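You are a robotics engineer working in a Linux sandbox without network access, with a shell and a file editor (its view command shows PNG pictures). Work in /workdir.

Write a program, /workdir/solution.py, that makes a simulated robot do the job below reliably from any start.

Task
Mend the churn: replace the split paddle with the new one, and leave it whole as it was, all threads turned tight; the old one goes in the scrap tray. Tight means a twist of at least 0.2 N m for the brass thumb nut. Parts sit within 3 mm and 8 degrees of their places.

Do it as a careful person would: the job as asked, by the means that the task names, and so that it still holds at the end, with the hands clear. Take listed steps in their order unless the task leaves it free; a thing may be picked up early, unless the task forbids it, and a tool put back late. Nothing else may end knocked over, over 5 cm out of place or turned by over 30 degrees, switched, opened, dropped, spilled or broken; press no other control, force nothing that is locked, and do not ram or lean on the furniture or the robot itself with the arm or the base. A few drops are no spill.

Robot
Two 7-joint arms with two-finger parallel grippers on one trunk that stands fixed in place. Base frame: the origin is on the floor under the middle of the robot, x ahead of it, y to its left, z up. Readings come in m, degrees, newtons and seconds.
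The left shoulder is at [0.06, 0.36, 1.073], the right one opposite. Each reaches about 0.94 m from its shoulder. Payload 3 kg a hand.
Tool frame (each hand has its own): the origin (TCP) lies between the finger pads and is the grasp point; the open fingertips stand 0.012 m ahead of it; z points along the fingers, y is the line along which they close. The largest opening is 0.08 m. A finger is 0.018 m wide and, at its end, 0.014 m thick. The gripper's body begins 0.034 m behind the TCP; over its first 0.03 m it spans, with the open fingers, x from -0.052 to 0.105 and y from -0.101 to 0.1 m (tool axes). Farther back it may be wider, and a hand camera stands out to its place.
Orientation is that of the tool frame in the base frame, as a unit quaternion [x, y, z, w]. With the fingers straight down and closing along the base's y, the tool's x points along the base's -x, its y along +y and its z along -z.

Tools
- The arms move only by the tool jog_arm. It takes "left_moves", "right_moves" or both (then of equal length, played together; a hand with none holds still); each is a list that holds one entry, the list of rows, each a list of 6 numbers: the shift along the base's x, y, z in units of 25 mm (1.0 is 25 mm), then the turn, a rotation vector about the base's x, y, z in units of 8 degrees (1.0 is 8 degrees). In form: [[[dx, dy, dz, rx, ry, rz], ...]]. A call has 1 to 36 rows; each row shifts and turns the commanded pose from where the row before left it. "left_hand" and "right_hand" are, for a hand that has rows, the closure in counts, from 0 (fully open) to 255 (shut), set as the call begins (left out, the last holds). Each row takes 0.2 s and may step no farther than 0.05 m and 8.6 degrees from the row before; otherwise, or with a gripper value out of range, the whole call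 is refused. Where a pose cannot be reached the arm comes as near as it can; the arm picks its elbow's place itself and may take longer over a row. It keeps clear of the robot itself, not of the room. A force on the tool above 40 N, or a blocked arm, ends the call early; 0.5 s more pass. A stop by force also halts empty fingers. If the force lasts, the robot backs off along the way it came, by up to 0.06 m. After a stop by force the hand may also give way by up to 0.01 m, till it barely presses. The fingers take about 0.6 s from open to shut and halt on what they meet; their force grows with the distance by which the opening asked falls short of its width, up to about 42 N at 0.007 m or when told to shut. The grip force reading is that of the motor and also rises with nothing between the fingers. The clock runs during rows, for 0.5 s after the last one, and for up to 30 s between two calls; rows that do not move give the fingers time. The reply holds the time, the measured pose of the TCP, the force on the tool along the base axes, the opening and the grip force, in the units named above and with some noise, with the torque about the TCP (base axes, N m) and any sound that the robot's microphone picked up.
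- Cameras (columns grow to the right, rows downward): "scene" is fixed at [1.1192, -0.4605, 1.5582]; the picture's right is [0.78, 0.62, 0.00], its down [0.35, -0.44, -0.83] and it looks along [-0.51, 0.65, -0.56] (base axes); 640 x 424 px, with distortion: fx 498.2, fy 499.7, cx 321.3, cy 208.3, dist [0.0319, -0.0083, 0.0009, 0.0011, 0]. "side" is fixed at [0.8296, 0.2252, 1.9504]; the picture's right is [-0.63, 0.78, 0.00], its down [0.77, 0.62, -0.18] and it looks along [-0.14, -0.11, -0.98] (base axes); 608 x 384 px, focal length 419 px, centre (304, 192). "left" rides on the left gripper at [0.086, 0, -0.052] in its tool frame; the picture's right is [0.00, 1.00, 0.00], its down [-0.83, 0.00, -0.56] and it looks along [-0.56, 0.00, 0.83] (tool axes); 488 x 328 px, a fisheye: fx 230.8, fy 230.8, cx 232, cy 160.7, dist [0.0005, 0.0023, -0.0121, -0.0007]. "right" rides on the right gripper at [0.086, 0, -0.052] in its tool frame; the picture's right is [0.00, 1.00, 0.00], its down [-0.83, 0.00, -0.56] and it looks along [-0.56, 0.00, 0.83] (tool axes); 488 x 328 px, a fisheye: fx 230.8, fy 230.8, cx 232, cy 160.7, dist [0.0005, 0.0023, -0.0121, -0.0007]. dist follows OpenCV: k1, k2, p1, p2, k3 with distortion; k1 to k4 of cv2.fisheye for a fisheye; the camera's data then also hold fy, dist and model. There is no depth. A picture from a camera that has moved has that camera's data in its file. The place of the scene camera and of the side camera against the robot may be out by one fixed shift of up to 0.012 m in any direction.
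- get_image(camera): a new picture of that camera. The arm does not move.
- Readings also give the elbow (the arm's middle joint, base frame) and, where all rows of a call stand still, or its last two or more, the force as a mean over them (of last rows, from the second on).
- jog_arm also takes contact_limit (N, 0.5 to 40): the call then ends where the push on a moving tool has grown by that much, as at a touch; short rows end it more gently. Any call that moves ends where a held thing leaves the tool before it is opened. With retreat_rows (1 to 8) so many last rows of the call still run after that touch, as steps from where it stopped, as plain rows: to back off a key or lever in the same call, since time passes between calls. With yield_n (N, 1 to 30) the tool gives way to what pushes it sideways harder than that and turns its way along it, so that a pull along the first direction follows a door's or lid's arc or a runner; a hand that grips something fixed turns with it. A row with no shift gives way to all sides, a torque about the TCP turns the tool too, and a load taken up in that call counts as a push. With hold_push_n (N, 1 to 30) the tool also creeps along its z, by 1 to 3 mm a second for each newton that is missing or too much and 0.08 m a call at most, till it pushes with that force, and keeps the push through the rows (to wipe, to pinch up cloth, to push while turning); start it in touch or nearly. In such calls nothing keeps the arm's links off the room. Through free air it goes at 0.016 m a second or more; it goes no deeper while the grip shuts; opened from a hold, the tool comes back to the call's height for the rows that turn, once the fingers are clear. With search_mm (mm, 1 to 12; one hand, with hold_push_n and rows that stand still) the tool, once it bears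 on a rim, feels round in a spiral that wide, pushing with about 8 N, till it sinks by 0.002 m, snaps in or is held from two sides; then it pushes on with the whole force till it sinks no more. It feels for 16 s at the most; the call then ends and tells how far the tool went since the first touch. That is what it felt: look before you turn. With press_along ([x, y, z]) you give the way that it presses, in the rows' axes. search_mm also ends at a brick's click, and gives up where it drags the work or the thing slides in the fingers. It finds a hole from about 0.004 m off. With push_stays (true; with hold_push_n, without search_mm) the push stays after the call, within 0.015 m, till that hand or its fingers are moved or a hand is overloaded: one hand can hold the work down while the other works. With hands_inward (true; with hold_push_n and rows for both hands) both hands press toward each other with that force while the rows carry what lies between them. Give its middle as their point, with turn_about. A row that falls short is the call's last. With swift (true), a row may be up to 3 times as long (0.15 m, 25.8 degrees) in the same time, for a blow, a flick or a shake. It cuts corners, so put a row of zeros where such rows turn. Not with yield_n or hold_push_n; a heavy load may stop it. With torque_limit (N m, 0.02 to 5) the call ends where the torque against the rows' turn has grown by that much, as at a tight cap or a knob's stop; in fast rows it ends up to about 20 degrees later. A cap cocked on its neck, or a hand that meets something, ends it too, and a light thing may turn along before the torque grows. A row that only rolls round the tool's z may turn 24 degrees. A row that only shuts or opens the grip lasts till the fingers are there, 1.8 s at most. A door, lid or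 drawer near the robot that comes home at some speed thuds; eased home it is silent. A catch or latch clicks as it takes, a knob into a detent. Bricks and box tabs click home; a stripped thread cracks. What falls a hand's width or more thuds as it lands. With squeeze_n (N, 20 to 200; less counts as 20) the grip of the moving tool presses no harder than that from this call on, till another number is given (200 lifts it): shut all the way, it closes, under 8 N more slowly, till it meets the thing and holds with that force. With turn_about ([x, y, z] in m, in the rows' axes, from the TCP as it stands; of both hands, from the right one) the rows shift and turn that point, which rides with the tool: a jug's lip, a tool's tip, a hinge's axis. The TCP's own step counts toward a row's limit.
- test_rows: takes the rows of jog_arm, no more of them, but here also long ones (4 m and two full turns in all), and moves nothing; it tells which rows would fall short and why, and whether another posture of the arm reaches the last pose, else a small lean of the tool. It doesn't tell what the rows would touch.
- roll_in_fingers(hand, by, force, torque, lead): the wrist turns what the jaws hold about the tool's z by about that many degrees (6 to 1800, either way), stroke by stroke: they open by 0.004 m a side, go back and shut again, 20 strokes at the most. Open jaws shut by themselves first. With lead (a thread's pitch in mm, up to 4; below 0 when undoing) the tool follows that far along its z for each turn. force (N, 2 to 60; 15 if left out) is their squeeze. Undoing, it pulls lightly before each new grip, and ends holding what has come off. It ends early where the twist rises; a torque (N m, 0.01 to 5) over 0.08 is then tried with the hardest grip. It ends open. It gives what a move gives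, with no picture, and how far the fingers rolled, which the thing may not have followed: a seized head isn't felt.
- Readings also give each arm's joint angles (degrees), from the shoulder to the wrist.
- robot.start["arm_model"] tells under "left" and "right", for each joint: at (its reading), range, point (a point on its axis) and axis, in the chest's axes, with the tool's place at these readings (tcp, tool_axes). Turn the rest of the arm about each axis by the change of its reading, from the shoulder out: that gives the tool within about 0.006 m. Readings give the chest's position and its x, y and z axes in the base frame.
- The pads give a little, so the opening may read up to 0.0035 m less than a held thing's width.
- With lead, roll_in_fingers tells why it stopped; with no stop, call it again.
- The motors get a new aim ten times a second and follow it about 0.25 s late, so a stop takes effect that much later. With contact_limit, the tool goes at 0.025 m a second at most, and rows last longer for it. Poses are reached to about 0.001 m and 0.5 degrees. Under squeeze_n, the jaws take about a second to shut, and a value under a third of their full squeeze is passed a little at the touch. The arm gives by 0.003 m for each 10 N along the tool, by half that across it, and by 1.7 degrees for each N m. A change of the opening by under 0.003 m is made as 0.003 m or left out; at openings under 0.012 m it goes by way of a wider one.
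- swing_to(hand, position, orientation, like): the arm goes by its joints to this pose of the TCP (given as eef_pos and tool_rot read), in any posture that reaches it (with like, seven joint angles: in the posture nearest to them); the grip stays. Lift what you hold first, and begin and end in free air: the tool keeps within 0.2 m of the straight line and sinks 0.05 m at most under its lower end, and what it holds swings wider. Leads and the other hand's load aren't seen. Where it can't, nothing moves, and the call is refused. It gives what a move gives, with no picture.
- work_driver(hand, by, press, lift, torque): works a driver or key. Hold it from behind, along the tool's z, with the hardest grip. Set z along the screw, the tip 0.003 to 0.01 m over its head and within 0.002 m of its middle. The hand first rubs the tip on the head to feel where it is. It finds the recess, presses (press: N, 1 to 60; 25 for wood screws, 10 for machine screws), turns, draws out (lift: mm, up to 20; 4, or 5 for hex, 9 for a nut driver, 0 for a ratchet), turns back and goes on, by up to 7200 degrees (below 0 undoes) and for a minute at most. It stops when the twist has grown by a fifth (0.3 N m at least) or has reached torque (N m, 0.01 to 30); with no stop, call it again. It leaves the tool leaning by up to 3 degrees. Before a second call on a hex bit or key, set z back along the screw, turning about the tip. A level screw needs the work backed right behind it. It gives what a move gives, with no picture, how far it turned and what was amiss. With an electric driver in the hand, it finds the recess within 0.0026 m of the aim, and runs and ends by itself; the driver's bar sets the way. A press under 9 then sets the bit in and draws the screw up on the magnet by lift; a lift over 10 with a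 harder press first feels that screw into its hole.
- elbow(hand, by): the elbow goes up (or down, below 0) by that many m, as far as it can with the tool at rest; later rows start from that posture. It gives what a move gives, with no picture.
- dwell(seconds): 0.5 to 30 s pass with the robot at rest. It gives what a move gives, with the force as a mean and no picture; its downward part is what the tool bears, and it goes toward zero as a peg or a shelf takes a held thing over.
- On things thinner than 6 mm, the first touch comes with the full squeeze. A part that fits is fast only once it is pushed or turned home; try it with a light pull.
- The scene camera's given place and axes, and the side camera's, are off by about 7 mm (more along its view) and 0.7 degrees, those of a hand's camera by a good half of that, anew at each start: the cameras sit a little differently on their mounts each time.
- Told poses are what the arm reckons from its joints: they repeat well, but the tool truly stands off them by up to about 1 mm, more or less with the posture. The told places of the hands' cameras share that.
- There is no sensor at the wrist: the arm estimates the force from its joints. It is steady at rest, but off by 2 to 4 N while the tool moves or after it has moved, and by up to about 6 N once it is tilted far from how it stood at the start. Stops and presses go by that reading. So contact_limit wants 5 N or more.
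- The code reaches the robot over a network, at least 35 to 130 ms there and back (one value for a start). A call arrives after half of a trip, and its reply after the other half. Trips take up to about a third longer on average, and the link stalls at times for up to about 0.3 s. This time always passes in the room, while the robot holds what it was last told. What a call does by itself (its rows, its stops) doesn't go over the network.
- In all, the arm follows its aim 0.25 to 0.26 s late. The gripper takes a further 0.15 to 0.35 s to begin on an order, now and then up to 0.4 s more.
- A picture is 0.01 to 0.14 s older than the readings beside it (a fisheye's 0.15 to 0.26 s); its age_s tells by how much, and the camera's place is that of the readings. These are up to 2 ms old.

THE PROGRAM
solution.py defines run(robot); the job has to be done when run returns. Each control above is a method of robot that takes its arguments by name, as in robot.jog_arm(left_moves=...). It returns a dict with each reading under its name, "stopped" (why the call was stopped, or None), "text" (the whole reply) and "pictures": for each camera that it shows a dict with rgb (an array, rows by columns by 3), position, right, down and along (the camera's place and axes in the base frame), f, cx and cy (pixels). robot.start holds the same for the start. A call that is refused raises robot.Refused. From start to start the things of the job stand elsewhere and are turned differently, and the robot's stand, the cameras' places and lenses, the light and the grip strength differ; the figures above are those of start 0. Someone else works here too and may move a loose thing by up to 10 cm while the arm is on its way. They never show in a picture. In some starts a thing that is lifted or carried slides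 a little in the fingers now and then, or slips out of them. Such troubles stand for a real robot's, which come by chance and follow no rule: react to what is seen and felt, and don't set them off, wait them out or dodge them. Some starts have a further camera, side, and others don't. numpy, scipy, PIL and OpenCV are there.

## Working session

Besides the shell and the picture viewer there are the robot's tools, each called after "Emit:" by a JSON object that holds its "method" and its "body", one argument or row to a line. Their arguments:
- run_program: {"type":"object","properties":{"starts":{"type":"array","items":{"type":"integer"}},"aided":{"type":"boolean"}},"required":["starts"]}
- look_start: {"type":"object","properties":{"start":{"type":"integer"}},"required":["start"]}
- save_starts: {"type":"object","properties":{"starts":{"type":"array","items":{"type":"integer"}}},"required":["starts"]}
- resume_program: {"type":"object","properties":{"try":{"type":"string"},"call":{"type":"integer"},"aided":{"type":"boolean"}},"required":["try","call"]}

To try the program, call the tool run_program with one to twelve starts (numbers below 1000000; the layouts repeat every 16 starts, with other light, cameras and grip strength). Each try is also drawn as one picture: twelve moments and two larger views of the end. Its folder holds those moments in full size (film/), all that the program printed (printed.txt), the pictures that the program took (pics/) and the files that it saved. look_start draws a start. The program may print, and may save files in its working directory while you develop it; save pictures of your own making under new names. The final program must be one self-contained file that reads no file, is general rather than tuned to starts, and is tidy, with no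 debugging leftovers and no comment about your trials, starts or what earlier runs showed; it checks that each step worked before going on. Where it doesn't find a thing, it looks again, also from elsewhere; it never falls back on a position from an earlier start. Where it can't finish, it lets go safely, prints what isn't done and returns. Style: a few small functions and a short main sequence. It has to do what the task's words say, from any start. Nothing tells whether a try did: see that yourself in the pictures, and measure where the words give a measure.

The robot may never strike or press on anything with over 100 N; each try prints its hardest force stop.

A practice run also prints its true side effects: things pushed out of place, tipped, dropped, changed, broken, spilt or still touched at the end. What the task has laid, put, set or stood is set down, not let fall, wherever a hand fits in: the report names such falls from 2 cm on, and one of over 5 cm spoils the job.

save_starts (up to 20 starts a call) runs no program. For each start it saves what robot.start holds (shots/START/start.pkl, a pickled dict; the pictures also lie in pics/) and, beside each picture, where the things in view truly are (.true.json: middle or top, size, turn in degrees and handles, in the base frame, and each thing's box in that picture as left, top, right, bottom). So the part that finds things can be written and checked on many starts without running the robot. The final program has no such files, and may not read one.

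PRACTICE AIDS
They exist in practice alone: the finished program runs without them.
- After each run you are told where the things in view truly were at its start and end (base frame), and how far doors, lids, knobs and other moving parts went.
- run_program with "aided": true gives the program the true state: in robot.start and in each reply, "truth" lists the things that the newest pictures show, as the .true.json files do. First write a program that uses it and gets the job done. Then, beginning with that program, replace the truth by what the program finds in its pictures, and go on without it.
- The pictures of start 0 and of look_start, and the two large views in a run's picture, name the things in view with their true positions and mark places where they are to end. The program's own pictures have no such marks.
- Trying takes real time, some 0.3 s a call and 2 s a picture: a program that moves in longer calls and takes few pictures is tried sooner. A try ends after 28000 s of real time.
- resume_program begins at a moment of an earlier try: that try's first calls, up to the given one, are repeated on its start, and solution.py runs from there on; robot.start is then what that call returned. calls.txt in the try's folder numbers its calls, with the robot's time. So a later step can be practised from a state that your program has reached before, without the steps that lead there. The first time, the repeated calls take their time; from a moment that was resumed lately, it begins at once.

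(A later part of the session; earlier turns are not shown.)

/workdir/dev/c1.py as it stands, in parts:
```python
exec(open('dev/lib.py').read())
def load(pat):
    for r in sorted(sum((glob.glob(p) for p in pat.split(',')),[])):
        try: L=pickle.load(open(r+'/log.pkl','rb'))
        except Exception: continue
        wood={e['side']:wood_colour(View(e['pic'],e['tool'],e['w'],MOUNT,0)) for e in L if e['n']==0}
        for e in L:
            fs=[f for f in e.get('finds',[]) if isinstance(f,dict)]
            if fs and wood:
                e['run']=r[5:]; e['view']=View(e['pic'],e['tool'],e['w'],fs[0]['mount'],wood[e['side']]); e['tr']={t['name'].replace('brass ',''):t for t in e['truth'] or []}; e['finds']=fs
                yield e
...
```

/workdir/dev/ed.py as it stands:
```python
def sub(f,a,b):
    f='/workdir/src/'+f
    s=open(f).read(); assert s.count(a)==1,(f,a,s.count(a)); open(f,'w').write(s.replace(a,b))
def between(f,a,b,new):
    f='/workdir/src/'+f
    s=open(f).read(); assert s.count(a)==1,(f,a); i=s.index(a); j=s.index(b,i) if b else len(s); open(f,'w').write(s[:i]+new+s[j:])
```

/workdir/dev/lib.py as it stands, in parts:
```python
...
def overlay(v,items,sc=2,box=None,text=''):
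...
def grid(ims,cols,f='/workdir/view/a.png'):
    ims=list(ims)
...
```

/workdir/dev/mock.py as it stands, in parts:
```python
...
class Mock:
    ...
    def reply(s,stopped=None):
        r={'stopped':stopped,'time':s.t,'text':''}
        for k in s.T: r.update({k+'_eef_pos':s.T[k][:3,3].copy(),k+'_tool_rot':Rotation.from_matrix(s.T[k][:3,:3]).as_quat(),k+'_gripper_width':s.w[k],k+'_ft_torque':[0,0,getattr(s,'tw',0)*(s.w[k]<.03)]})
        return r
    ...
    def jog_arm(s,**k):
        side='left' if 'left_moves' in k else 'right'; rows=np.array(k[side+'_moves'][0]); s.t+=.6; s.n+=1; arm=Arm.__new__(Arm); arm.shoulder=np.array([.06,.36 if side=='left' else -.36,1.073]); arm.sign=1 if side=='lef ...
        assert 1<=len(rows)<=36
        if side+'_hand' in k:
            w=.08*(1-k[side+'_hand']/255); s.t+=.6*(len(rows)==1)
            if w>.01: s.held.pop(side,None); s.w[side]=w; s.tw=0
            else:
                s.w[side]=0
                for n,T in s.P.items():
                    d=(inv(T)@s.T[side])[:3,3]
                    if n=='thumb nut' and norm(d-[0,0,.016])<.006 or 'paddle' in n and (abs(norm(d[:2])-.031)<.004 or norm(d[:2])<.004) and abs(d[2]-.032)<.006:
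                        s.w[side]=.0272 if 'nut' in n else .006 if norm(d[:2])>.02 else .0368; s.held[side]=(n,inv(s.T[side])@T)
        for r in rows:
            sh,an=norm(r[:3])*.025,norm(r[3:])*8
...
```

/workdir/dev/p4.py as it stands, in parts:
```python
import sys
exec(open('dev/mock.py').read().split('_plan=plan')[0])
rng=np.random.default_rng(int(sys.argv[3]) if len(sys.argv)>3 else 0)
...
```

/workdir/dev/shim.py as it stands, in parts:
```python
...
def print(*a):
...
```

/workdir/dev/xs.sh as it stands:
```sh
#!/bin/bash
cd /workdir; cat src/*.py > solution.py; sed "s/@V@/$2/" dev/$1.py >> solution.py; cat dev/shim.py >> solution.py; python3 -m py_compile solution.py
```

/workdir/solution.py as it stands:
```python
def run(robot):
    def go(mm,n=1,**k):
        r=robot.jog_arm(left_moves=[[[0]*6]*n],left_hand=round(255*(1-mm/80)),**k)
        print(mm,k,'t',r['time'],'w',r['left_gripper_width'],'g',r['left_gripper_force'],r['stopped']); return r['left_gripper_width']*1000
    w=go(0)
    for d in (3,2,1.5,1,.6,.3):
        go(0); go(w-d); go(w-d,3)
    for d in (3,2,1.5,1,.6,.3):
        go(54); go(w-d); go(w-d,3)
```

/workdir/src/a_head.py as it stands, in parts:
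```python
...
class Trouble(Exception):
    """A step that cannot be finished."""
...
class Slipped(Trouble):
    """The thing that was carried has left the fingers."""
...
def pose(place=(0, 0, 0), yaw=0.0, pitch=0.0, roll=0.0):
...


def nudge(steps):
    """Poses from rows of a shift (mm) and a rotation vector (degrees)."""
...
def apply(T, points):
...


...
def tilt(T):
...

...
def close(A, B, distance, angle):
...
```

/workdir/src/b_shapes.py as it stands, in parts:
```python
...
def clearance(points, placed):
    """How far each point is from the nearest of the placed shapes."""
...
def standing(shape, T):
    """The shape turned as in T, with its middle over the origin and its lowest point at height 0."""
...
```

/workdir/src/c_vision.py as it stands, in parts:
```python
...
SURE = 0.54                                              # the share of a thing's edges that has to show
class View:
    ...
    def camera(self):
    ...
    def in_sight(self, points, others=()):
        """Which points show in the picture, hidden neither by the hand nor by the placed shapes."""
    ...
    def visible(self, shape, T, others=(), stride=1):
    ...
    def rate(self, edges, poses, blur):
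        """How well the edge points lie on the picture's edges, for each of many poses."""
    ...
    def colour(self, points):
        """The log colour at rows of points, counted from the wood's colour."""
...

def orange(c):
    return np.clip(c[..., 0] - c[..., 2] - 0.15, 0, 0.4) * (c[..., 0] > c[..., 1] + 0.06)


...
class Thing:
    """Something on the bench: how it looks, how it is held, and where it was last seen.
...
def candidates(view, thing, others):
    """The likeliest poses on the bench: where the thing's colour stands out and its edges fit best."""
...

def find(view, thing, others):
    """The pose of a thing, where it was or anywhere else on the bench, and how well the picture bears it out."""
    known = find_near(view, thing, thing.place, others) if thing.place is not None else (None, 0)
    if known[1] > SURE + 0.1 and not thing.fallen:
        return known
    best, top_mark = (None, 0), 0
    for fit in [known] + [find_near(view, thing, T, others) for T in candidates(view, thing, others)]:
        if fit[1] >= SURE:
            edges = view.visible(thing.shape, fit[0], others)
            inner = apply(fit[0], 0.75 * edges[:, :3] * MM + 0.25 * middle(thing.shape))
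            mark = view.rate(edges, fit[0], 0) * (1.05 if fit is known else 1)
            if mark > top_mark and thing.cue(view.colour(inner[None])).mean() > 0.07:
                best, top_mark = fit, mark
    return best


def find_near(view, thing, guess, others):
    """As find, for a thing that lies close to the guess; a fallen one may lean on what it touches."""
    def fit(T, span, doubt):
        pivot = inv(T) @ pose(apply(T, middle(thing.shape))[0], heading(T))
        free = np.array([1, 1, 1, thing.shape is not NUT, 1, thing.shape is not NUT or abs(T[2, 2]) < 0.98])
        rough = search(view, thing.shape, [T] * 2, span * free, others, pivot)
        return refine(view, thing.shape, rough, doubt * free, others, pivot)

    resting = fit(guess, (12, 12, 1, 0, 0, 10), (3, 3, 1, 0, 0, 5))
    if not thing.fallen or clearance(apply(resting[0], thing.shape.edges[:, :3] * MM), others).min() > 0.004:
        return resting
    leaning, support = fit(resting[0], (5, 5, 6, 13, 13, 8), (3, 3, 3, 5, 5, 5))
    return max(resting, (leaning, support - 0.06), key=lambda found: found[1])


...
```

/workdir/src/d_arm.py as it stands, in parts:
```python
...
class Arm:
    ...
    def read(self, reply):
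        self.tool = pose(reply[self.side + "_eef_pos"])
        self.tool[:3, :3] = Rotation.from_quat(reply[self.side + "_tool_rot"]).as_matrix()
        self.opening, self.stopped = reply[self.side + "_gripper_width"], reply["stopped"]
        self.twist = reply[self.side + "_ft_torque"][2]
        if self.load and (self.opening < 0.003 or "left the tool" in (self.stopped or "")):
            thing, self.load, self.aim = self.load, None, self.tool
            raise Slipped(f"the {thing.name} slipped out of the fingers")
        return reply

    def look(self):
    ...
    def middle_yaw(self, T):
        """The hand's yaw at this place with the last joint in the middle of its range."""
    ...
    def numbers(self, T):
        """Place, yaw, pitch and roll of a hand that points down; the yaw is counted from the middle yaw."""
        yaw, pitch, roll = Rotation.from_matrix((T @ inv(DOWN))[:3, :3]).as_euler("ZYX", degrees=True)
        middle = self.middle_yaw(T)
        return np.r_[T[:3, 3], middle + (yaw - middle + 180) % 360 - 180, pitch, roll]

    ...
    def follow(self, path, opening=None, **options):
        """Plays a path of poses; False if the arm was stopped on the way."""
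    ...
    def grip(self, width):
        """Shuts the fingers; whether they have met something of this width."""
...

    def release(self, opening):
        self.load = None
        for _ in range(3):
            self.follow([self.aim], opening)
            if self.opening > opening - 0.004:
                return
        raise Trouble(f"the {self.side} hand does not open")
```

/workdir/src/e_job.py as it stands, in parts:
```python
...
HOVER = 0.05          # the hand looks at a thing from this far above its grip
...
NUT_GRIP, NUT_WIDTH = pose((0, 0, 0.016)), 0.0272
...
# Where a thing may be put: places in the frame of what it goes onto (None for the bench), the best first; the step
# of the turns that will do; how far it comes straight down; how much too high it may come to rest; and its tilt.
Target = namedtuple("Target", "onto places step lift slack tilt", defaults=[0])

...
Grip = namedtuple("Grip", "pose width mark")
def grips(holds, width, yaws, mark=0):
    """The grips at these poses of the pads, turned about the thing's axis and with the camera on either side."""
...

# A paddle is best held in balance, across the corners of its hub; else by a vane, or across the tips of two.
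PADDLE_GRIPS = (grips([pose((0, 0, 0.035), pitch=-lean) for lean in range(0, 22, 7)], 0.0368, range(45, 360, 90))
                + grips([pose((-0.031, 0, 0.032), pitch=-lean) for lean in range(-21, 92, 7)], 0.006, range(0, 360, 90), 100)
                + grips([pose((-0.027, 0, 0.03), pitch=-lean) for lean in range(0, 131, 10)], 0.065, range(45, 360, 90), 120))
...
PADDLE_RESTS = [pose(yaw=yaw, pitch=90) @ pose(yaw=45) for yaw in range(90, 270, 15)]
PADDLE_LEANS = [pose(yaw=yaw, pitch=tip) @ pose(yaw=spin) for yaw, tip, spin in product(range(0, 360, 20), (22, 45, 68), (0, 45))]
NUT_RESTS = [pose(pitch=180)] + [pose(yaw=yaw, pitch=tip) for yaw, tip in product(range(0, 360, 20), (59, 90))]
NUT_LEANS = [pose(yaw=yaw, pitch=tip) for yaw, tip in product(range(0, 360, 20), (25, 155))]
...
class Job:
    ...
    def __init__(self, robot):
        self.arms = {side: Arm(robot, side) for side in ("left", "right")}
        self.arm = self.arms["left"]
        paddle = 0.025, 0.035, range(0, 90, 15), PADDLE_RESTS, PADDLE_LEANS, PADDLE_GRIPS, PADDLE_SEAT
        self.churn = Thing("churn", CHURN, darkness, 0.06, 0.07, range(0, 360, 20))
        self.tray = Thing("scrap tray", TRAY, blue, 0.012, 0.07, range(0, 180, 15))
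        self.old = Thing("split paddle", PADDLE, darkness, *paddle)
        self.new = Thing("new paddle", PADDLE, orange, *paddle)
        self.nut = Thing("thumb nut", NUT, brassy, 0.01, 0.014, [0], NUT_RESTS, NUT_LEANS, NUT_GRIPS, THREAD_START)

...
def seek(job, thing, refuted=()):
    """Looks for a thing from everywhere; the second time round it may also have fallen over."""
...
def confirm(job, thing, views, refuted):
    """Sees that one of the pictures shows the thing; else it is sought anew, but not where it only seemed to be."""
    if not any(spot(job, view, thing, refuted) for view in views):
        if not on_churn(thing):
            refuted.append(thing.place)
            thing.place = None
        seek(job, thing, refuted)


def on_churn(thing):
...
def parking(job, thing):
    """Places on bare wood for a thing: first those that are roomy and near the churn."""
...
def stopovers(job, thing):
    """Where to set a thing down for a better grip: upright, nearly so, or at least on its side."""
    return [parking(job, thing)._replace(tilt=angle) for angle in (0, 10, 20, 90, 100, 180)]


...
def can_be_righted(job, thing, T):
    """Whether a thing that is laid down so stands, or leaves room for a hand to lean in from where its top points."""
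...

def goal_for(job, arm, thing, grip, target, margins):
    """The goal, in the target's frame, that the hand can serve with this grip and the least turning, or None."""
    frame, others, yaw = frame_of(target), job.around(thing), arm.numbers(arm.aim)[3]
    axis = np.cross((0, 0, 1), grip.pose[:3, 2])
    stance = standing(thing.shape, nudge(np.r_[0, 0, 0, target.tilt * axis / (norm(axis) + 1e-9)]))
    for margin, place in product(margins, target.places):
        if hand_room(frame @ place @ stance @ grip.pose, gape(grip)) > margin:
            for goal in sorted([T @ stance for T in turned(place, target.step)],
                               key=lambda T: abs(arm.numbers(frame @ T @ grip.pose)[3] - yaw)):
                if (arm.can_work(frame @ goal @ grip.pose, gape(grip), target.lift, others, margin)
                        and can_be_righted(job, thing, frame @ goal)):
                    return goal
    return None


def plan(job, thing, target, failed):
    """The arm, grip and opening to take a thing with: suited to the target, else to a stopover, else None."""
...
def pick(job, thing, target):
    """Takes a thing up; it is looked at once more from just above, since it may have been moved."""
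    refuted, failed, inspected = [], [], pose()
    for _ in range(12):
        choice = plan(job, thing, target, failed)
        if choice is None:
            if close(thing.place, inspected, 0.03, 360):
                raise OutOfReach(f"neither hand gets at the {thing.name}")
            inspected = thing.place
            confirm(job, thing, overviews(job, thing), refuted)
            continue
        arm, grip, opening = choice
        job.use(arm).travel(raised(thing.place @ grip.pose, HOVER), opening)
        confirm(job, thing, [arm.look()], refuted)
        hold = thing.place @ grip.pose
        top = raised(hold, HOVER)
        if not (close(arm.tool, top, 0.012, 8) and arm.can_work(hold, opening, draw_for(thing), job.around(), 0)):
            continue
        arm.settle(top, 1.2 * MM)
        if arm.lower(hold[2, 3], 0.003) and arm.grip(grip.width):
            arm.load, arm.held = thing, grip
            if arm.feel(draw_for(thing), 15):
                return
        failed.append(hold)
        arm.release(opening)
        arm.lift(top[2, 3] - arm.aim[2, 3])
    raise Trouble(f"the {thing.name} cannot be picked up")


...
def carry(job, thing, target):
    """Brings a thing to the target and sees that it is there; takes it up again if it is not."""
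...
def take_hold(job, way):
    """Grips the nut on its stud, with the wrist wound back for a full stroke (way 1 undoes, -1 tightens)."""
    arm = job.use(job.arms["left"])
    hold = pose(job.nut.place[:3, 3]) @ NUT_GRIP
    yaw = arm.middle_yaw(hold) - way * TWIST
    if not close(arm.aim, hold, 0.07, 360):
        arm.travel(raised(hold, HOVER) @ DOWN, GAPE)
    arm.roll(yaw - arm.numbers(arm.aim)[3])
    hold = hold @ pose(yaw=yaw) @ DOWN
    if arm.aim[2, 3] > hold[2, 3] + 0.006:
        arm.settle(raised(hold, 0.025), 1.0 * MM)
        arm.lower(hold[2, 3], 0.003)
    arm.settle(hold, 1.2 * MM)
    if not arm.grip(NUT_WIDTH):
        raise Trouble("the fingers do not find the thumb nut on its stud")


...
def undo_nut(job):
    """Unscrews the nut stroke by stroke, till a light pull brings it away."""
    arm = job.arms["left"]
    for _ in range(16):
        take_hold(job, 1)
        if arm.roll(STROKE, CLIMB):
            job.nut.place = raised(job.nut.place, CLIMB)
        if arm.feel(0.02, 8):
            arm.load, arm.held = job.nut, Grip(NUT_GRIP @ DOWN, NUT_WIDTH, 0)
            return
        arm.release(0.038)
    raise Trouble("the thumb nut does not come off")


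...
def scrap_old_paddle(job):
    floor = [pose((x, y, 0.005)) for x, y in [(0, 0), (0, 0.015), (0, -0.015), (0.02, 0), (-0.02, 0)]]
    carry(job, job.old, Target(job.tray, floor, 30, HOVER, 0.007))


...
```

```bash
cd /workdir && python3 - <<'E'
exec(open('dev/ed.py').read())
sub('c_vision.py','''def orange(c):''','''def weathered(c):
    return np.clip(-c[..., 1] - 0.5, 0, 0.25) * (abs(c[..., 2] - c[..., 0] - 0.18) < 0.18)


def orange(c):''')
sub('e_job.py','"split paddle", PADDLE, darkness','"split paddle", PADDLE, weathered')
sub('d_arm.py','''        if self.load and (self.opening < 0.003 or "left the tool" in (self.stopped or "")):
            thing, self.load, self.aim = self.load, None, self.tool
            raise Slipped(f"the {thing.name} slipped out of the fingers")
        return reply
''','''        if self.load and self.is_empty(reply) and self.is_empty(self.robot.dwell(seconds=0.5)):
            thing, self.load, self.aim = self.load, None, self.tool
            raise Slipped(f"the {thing.name} slipped out of the fingers")

    def is_empty(self, reply):
        return reply[self.side + "_gripper_force"] < 5 or reply[self.side + "_gripper_width"] < 0.003
''')
sub('d_arm.py','''        yaw, pitch, roll = Rotation.from_matrix((T @ inv(DOWN))[:3, :3]).as_euler("ZYX", degrees=True)
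        middle = self.middle_yaw(T)
''','''        R, middle = (T @ DOWN)[:3, :3], self.middle_yaw(T)
        yaw, pitch, roll = np.degrees(np.arctan2([R[1, 0], -R[2, 0], R[2, 1]], [R[0, 0], norm(R[2, 1:]), R[2, 2]]))
''')
sub('d_arm.py','''    def release(self, opening):''','''    def carry(self, thing, grip):
        """Takes the gripped thing as its load, and eases the jaws so that they cannot snap it away if it slips."""
        self.load, self.held = thing, grip
        if self.opening > 0.015:
            self.follow([self.aim], self.opening - 0.0016)

    def release(self, opening):''')
sub('e_job.py','''            arm.load, arm.held = thing, grip
''','''            arm.carry(thing, grip)
''')
sub('e_job.py','''            arm.load, arm.held = job.nut, Grip(NUT_GRIP @ DOWN, NUT_WIDTH, 0)
            return
''','''            return arm.carry(job.nut, Grip(NUT_GRIP @ DOWN, NUT_WIDTH, 0))
''')
sub('e_job.py','''    if not close(arm.aim, hold, 0.07, 360):''','''    if not close(arm.aim, hold, 0.07, 360) or tilt(arm.aim) < 178:''')
sub('e_job.py','''# A paddle is best held in balance, across the corners of its hub; else by a vane, or across the tips of two.
PADDLE_GRIPS = (grips([pose((0, 0, 0.035), pitch=-lean) for lean in range(0, 22, 7)], 0.0368, range(45, 360, 90))
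''','''# A paddle is best held across the corners of its hub; else by its two ends, by a vane, or across the tips of two.
PADDLE_GRIPS = (grips([pose((0, 0, 0.035), pitch=-lean) for lean in range(0, 22, 7)], 0.0368, range(45, 360, 90))
                + grips([pose((-0.014, 0, 0.022), pitch=-90) @ pose(yaw=90)], 0.044, range(0, 360, 15), 50)
''')
sub('e_job.py','''    """Where to set a thing down for a better grip: upright, nearly so, or at least on its side."""
    return [parking(job, thing)._replace(tilt=angle) for angle in (0, 10, 20, 90, 100, 180)]''','''    """Where to set a thing down for a better grip: upright, nearly so, on its side, or at least nearer."""
    target = parking(job, thing)
    return [target._replace(tilt=angle) for angle in (0, 10, 20, 90, 100, None)]''')
sub('e_job.py','''how much too high it may come to rest; and its tilt.''','''how much too high it may come to rest;
# and its tilt (None for as it lay).''')
sub('e_job.py','''    axis = np.cross((0, 0, 1), grip.pose[:3, 2])
    stance = standing(thing.shape, nudge(np.r_[0, 0, 0, target.tilt * axis / (norm(axis) + 1e-9)]))
''','''    stance = stance_for(thing, grip, target.tilt)
''')
sub('e_job.py','''and can_be_righted(job, thing, frame @ goal)):''','''and (target.onto or can_be_righted(job, thing, frame @ goal))):''')
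sub('e_job.py','''def goal_for(job''','''def stance_for(thing, grip, angle):
    """How a thing stands when it is tipped by this angle in the way that brings the hand upright."""
    if angle is None:
        return standing(thing.shape, thing.place if tilt(thing.place) > 10 else pose())
    axis = np.cross((0, 0, 1), grip.pose[:3, 2])
    return standing(thing.shape, nudge(np.r_[0, 0, 0, angle * axis / (norm(axis) + 1e-9)]))


def goal_for(job''')
sub('e_job.py','Target(job.tray, floor, 30, HOVER, 0.007)','Target(job.tray, floor, 30, HOVER, 0.007, None)')
s=open('dev/mock.py').read()
s=s.replace("k+'_gripper_width':s.w[k],","k+'_gripper_width':s.w[k],k+'_gripper_force':20*(k in s.held),")
s=s.replace("            if w>.01: s.held.pop","            if side in s.held and w<s.w[side]: pass\n            elif w>.01: s.held.pop")
open('dev/mock.py','w').write(s)
E
cat dev/p4.py; python3 dev/mock.py 16 | grep -v "^The" | cut -c1-150
cat > dev/c3.py <<'E'
import sys
exec(open('dev/c1.py').read())
# replay every logged `find` of a paddle or the nut, with the present code
name=sys.argv[2]; force=len(sys.argv)>3
cue={'split paddle':weathered,'new paddle':orange}.get(name)
th=Thing(name,PADDLE,cue,.025,.035,range(0,90,15),PADDLE_RESTS,PADDLE_LEANS) if cue else Thing(name,NUT,brassy,.01,.014,[0],NUT_RESTS,NUT_LEANS)
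for e in load(sys.argv[1]):
    for f in e['finds']:
        if f['f']!='find' or f['thing']!=name or not(f['fallen'] or force): continue
        v=e['view']; th.area,th.place,th.fallen=f['area'],f['guess'],True; others=[(globals()[n],T) for n,T in f['others']][:4]
        t=e['tr'].get(name); c=np.array(t['centre']) if t else np.zeros(3)
        if th.place is not None and norm(apply(th.place,middle(th.shape))[0]-c)>.03: th.place=None
        vis=v.in_sight(c+np.array([[0,0,.008],[.01,0,0],[-.01,0,0],[0,.01,0],[0,-.01,0]])*(3 if cue else 1),others).mean() if c[2]>.8 else 0
        T,s=find(v,th,others); r=''
        if T is None: k='miss' if vis>.5 else 'none'
        else:
            m=apply(T,middle(th.shape))[0]; k='FALSE' if norm(m-c)>.015 else 'ok' if abs(min(tilt(T),180-tilt(T))-min(t['tilt'],180-t['tilt']))<8 else 'tilt'; r=f'{(m*1e3).round()} tilt {tilt(T):.0f} s {s:.2f} err {norm(m-c)*1e3:.1f}'
        print(k,e['run'],e['n'],'true',t and t['tilt'],'d %.2f vis %.1f'%(norm(c-v.camera[:3,3]),vis),r); break
E
python3 dev/c3.py 'runs/022_start24,runs/022_start30' 'split paddle'
```

```text
import sys
exec(open('dev/mock.py').read().split('_plan=plan')[0])
rng=np.random.default_rng(int(sys.argv[3]) if len(sys.argv)>3 else 0)
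what=sys.argv[1]; res=[]
for it in range(int(sys.argv[2])):
    R=Mock(it%16); job=Job(R); place_churn(job,R.P['churn']); job.tray.place=R.P['scrap tray']; job.new.place=R.P['new paddle']
    job.wood=[p[::5,::5] for p in bare_wood(None,job.nut.area+(.02,-.02),None)]
    th=job.nut if what=='nut' else job.new
    if what!='nut': job.old.place=job.tray.place@pose((0,0,.004)); job.nut.place=parking(job,job.nut).places[0]
    while 1:
        t=rng.choice([0,59,90,180],p=[.3,.1,.3,.3]) if what=='nut' else rng.choice([0,90])
        S=standing(th.shape,pose(yaw=rng.uniform(0,360) if what=='nut' else rng.uniform(90,270),pitch=t)@pose(yaw=0 if what=='nut' else 45))
        rel=np.r_[rng.normal(0,.1,2),0]
        if not(-.09<rel[0]<.29): continue
        p=R.P['churn'][:3,3]+rel; lv=ground(p[None],job.around(th))[0]
        T=pose(p+(0,0,lv+1e-4))@S
        if clearance(apply(T,th.shape.edges[:,:3]*MM),job.around(th)).min()>0 and (lv<.005 or abs(lv-.075)<.001 and what=='nut'): break
    th.place=T; chain=[]; t0=time.time()
    target=parking(job,th) if what=='nut' else Target(job.churn,[PADDLE_SEAT],90,SPINDLE_LIFT,.0025)
    try:
        for k in range(4):
            arm,grip,op=plan(job,th,target,[]); job.arm=arm; arm.aim=th.place@grip.pose; a=180-tilt(arm.aim)
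            for j,aim in enumerate([target,*stopovers(job,th)]):
                g=goal_for(job,arm,th,grip,aim,MARGINS)
                if g is not None: break
            chain.append(f'{arm.side[0]} w{grip.width*1e3:.0f} o{op*1e3:.0f} {a:.0f}>{180-tilt(g@grip.pose):.0f} t{aim.tilt}')
            if j==0: break
            rest={0:0,10:0,20:0,90:90,100:90,180:180}[aim.tilt]
            hd=np.degrees(np.arctan2(g[1,2],g[0,2]))
            th.place=pose((*apply(g,middle(th.shape))[0,:2],.86))@standing(th.shape,pose(yaw=hd,pitch=rest)@pose(yaw=0 if what=='nut' else 45))
        ok=j==0
    except Trouble as e: ok=False; chain.append(str(e))
    res.append(ok); print('OK  ' if ok else 'FAIL','cx',R.P['churn'][0,3],'tilt',t,'rel',(rel[:2]*1e3).round(),'lv',round(lv*1e3),chain,'%.1fs'%(time.time()-t0))
print(np.mean(res))
0 churn [0.73 0.05] rel [ 0.04  -0.152] ('right', 7, 0.0368) t 294 calls 130 pics 14 room 0.012 cpu 2.3 []
1 churn [0.73 0.15] rel [ 0.025 -0.125] ('left', 7, 0.0368) t 277 calls 128 pics 14 room 0.011 cpu 2.2 []
2 churn [0.68 0.05] rel [ 0.053 -0.166] ('right', 0, 0.0368) t 292 calls 130 pics 14 room 0.010 cpu 2.2 []
3 churn [0.68 0.15] rel [ 0.133 -0.099] ('left', 7, 0.0368) t 286 calls 129 pics 14 room 0.012 cpu 2.2 []
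4 churn [0.68 0.05] rel [ 0.122 -0.23 ] ('right', 0, 0.0368) t 287 calls 130 pics 14 room 0.012 cpu 2.2 []
5 churn [0.68 0.05] rel [-0.01  -0.131] ('right', 0, 0.0368) t 292 calls 130 pics 14 room 0.012 cpu 2.2 []
6 churn [0.68 0.15] rel [ 0.067 -0.277] ('left', 21, 0.0368) t 279 calls 128 pics 14 room 0.012 cpu 2.6 []
7 churn [0.68 0.1 ] rel [ 0.082 -0.195] ('left', 14, 0.0368) t 282 calls 128 pics 14 room 0.012 cpu 2.3 []
8 churn [0.63 0.2 ] rel [ 0.145 -0.065] ('left', 0, 0.0368) t 286 calls 129 pics 14 room 0.012 cpu 2.3 []
9 churn [0.68 0.05] rel [ 0.171 -0.08 ] ('right', 21, 0.0368) t 288 calls 130 pics 14 room 0.012 cpu 2.2 []
10 churn [0.68 0.1 ] rel [ 0.031 -0.248] ('right', 7, 0.0368) t 287 calls 130 pics 14 room 0.010 cpu 2.2 []
11 churn [0.68 0.1 ] rel [ 0.141 -0.194] ('right', 7, 0.0368) t 287 calls 130 pics 14 room 0.012 cpu 2.3 []
12 churn [0.63 0.2 ] rel [ 0.02  -0.113] ('right', 21, 0.0368) t 293 calls 130 pics 14 room 0.012 cpu 2.4 []
13 churn [0.68 0.05] rel [ 0.075 -0.136] ('right', 0, 0.0368) t 290 calls 130 pics 14 room 0.012 cpu 2.4 []
14 churn [0.68 0.05] rel [-0.023 -0.268] ('right', 0, 0.0368) t 287 calls 130 pics 14 room 0.012 cpu 2.2 []
15 churn [0.68 0.05] rel [ 0.055 -0.297] ('right', 0, 0.0368) t 287 calls 130 pics 14 room 0.012 cpu 2.2 []
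ok 022_start24 72 true 0 d 0.15 vis 0.8 [630. 199. 986.] tilt 0 s 0.66 err 0.6
ok 022_start24 74 true 0 d 0.14 vis 0.8 [630. 201. 985.] tilt 0 s 0.67 err 0.8
none 022_start24 76 true 0 d 0.14 vis 0.0 
FALSE 022_start24 78 true 0 d 0.06 vis 0.0 [654. 271. 899.] tilt 67 s 0.76 err 115.0
FALSE 022_start24 80 true 0 d 0.15 vis 0.4 [772. 107. 893.] tilt 80 s 0.61 err 193.4
none 022_start24 82 true 0 d 0.29 vis 0.0 
none 022_start24 84 true 0 d 0.14 vis 0.0 
FALSE 022_start24 86 true 0 d 0.35 vis 0.8 [678. 253. 911.] tilt 53 s 0.66 err 103.7
none 022_start24 88 true 0 d 0.29 vis 0.0 
none 022_start24 90 true 0 d 0.22 vis 0.0 
none 022_start24 92 true 0 d 0.18 vis 0.4 
none 022_start24 94 true 0 d 0.21 vis 0.4 
none 022_start24 96 true 0 d 0.29 vis 0.0 
FALSE 022_start24 98 true 0 d 0.17 vis 0.0 [648. 664. 894.] tilt 90 s 0.60 err 473.8
ok 022_start30 71 true 90 d 0.21 vis 1.0 [928. 167. 893.] tilt 90 s 0.75 err 0.7
ok 022_start30 73 true 90 d 0.31 vis 1.0 [928. 167. 893.] tilt 90 s 0.68 err 0.4
none 022_start30 75 true 90 d 0.45 vis 0.0 
miss 022_start30 77 true 90 d 0.52 vis 0.8 
none 022_start30 79 true 90 d 0.35 vis 0.0 
ok 022_start30 81 true 90 d 0.62 vis 1.0 [933. 165. 892.] tilt 90 s 0.91 err 5.5
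```

```bash
cd /workdir && cat > dev/c4.py <<'E'
import sys
exec(open('dev/c1.py').read())
name=sys.argv[1]; ims=[]
cue={'split paddle':weathered,'new paddle':orange}.get(name)
th=Thing(name,PADDLE,cue,.025,.035,range(0,90,15),PADDLE_RESTS,PADDLE_LEANS) if cue else Thing(name,NUT,brassy,.01,.014,[0],NUT_RESTS,NUT_LEANS)
for a in sys.argv[2:]:
    r,n=a.split('#'); e=[e for e in load('runs/'+r) if e['n']==int(n)][0]
    f=[f for f in e['finds'] if f['f']=='find' and f['thing']==name][0]
    v=e['view']; th.area,th.place,th.fallen=f['area'],None,True; others=[(globals()[n],T) for n,T in f['others']][:4]
    T,s=find(v,th,others)
    if T is not None:
        ed=v.visible(th.shape,T,others); P=apply(T,.75*ed[:,:3]*MM+.25*middle(th.shape)); A=apply(T,.75*th.shape.edges[:,:3]*MM+.25*middle(th.shape))
        print(a,'s %.2f n %d/%d cue %.2f inside %.2f'%(s,len(ed),len(th.shape.edges),th.cue(v.colour(P[None])).mean(),(clearance(A,others)==0).mean()))
    ims.append(overlay(v,[(th.shape,T,others)],1.25,text=a))
grid(ims,2)
E
python3 dev/c4.py 'split paddle' 022_start24#78 022_start24#80 022_start24#86 022_start24#98
```

```text
022_start24#78 s 0.76 n 132/320 cue 0.11 inside 0.30
022_start24#80 s 0.61 n 131/320 cue 0.24 inside 0.21
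022_start24#86 s 0.66 n 127/320 cue 0.15 inside 0.25
022_start24#98 s 0.60 n 184/320 cue 0.15 inside 0.00
```

View /workdir/view/a.png

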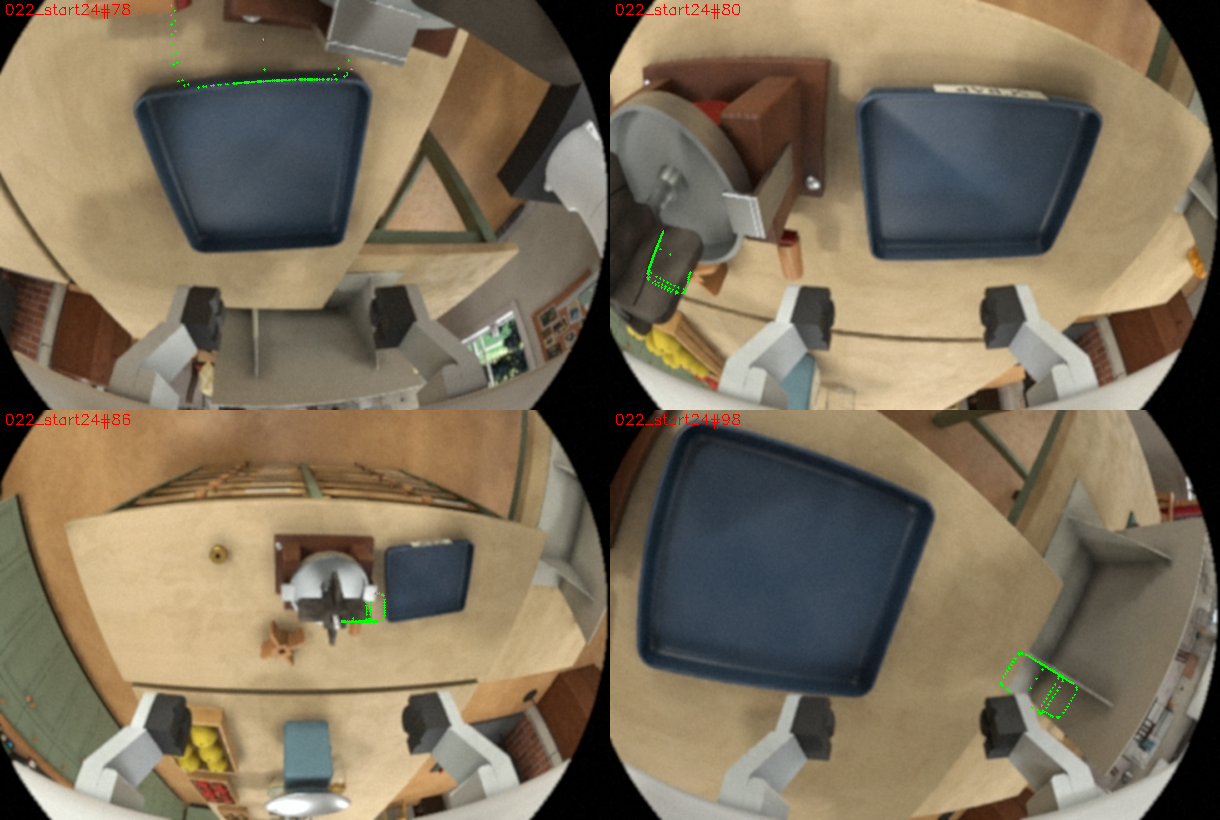

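```bash
cd /workdir && python3 - <<'E'
exec(open('dev/ed.py').read())
between('c_vision.py','def find(view','def find_near','''def find(view, thing, others):
    """The pose of a thing, where it was or anywhere else on the bench, and how well the picture bears it out."""
    def inside(T, edges):
        return apply(T, 0.75 * edges[None, :, :3] * MM + 0.25 * middle(thing.shape))

    known = find_near(view, thing, thing.place, others) if thing.place is not None else (None, 0)
    if known[1] > SURE + 0.1 and not thing.fallen:
        return known
    fits = [find_near(view, thing, T, others) for T in candidates(view, thing, others)]
    fits = [fit for fit in fits if np.mean(clearance(inside(fit[0], thing.shape.edges), others) == 0) < 0.1]
    best, top_mark = (None, 0), 0
    for fit in (fit for fit in [known, *fits] if fit[1] >= SURE):
        edges = view.visible(thing.shape, fit[0], others)
        mark = view.rate(edges, fit[0], 0) * (1.05 if fit is known else 1)
        if mark > top_mark and thing.cue(view.colour(inside(fit[0], edges))).mean() > 0.07:
            best, top_mark = fit, mark
    return best


''')
sub('e_job.py','''        if not on_churn(thing):
            refuted.append(thing.place)
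            thing.place = None
        seek(job, thing, refuted)
''','''        seat = job.churn.place @ thing.seat
        if not close(thing.place, seat, 0.015, 360):
            refuted.append(thing.place)
        thing.place = seat
        seek(job, thing, refuted)
''')
s=open('dev/p4.py').read()
s=s.replace("            arm,grip,op=plan(job,th,target,[]); job.arm","            r=plan(job,th,target,[])\n            if r is None: raise Trouble('no grip')\n            arm,grip,op=r; job.arm")
s=s.replace("            rest={0:0,10:0,20:0,90:90,100:90,180:180}[aim.tilt]\n","            if aim.tilt is None: th.place=g; continue\n            rest={0:0,10:0,20:0,90:90,100:90,180:180}[aim.tilt]\n")
s=s.replace("    try:\n        for k","    if what=='old': target=Target(job.tray,[pose((x,y,.005)) for x,y in [(0,0),(0,.015),(0,-.015),(.02,0),(-.02,0)]],30,HOVER,.007,None)\n    try:\n        for k")
s=s.replace("th=job.nut if what=='nut' else job.new","th=job.nut if what=='nut' else job.old if what=='old' else job.new")
open('dev/p4.py','w').write(s)
E
(python3 dev/p4.py paddle 60 > /tmp/a0 &  python3 dev/p4.py old 60 > /tmp/a1; wait); grep -v "^OK" /tmp/a0 /tmp/a1 | cut -c1-170; grep -c tNone /tmp/a0; grep tNone /tmp/a0 | head -5;  python3 dev/c3.py 'runs/022_start24,runs/022_start30' 'split paddle' | grep -v ^none
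```

```text
/tmp/a0:FAIL cx 0.68 tilt 90 rel [280. -48.] lv 0 ['no grip'] 0.2s
/tmp/a0:0.9833333333333333
/tmp/a1:FAIL cx 0.73 tilt 90 rel [280. -48.] lv 0 ['no grip'] 0.2s
/tmp/a1:FAIL cx 0.68 tilt 90 rel [ 212. -134.] lv 0 ['no grip'] 0.2s
/tmp/a1:FAIL cx 0.68 tilt 0 rel [145. -52.] lv 0 ['no grip'] 1.1s
/tmp/a1:FAIL cx 0.68 tilt 90 rel [ 85. -61.] lv 0 ['no grip'] 0.5s
/tmp/a1:0.9333333333333333
0
ok 022_start24 72 true 0 d 0.15 vis 0.8 [630. 199. 986.] tilt 0 s 0.66 err 0.6
ok 022_start24 74 true 0 d 0.14 vis 0.8 [630. 201. 985.] tilt 0 s 0.67 err 0.8
FALSE 022_start24 80 true 0 d 0.15 vis 0.4 [802.  78. 892.] tilt 90 s 0.58 err 230.7
miss 022_start24 86 true 0 d 0.35 vis 0.8 
FALSE 022_start24 98 true 0 d 0.17 vis 0.0 [648. 664. 894.] tilt 90 s 0.60 err 473.8
ok 022_start30 71 true 90 d 0.21 vis 1.0 [928. 167. 893.] tilt 90 s 0.75 err 0.7
ok 022_start30 73 true 90 d 0.31 vis 1.0 [928. 167. 893.] tilt 90 s 0.68 err 0.4
miss 022_start30 77 true 90 d 0.52 vis 0.8 
ok 022_start30 81 true 90 d 0.62 vis 1.0 [933. 165. 892.] tilt 90 s 0.91 err 5.5
```

```bash
cd /workdir && dev/xs.sh x3 paddle
```

```text
(no output)
```

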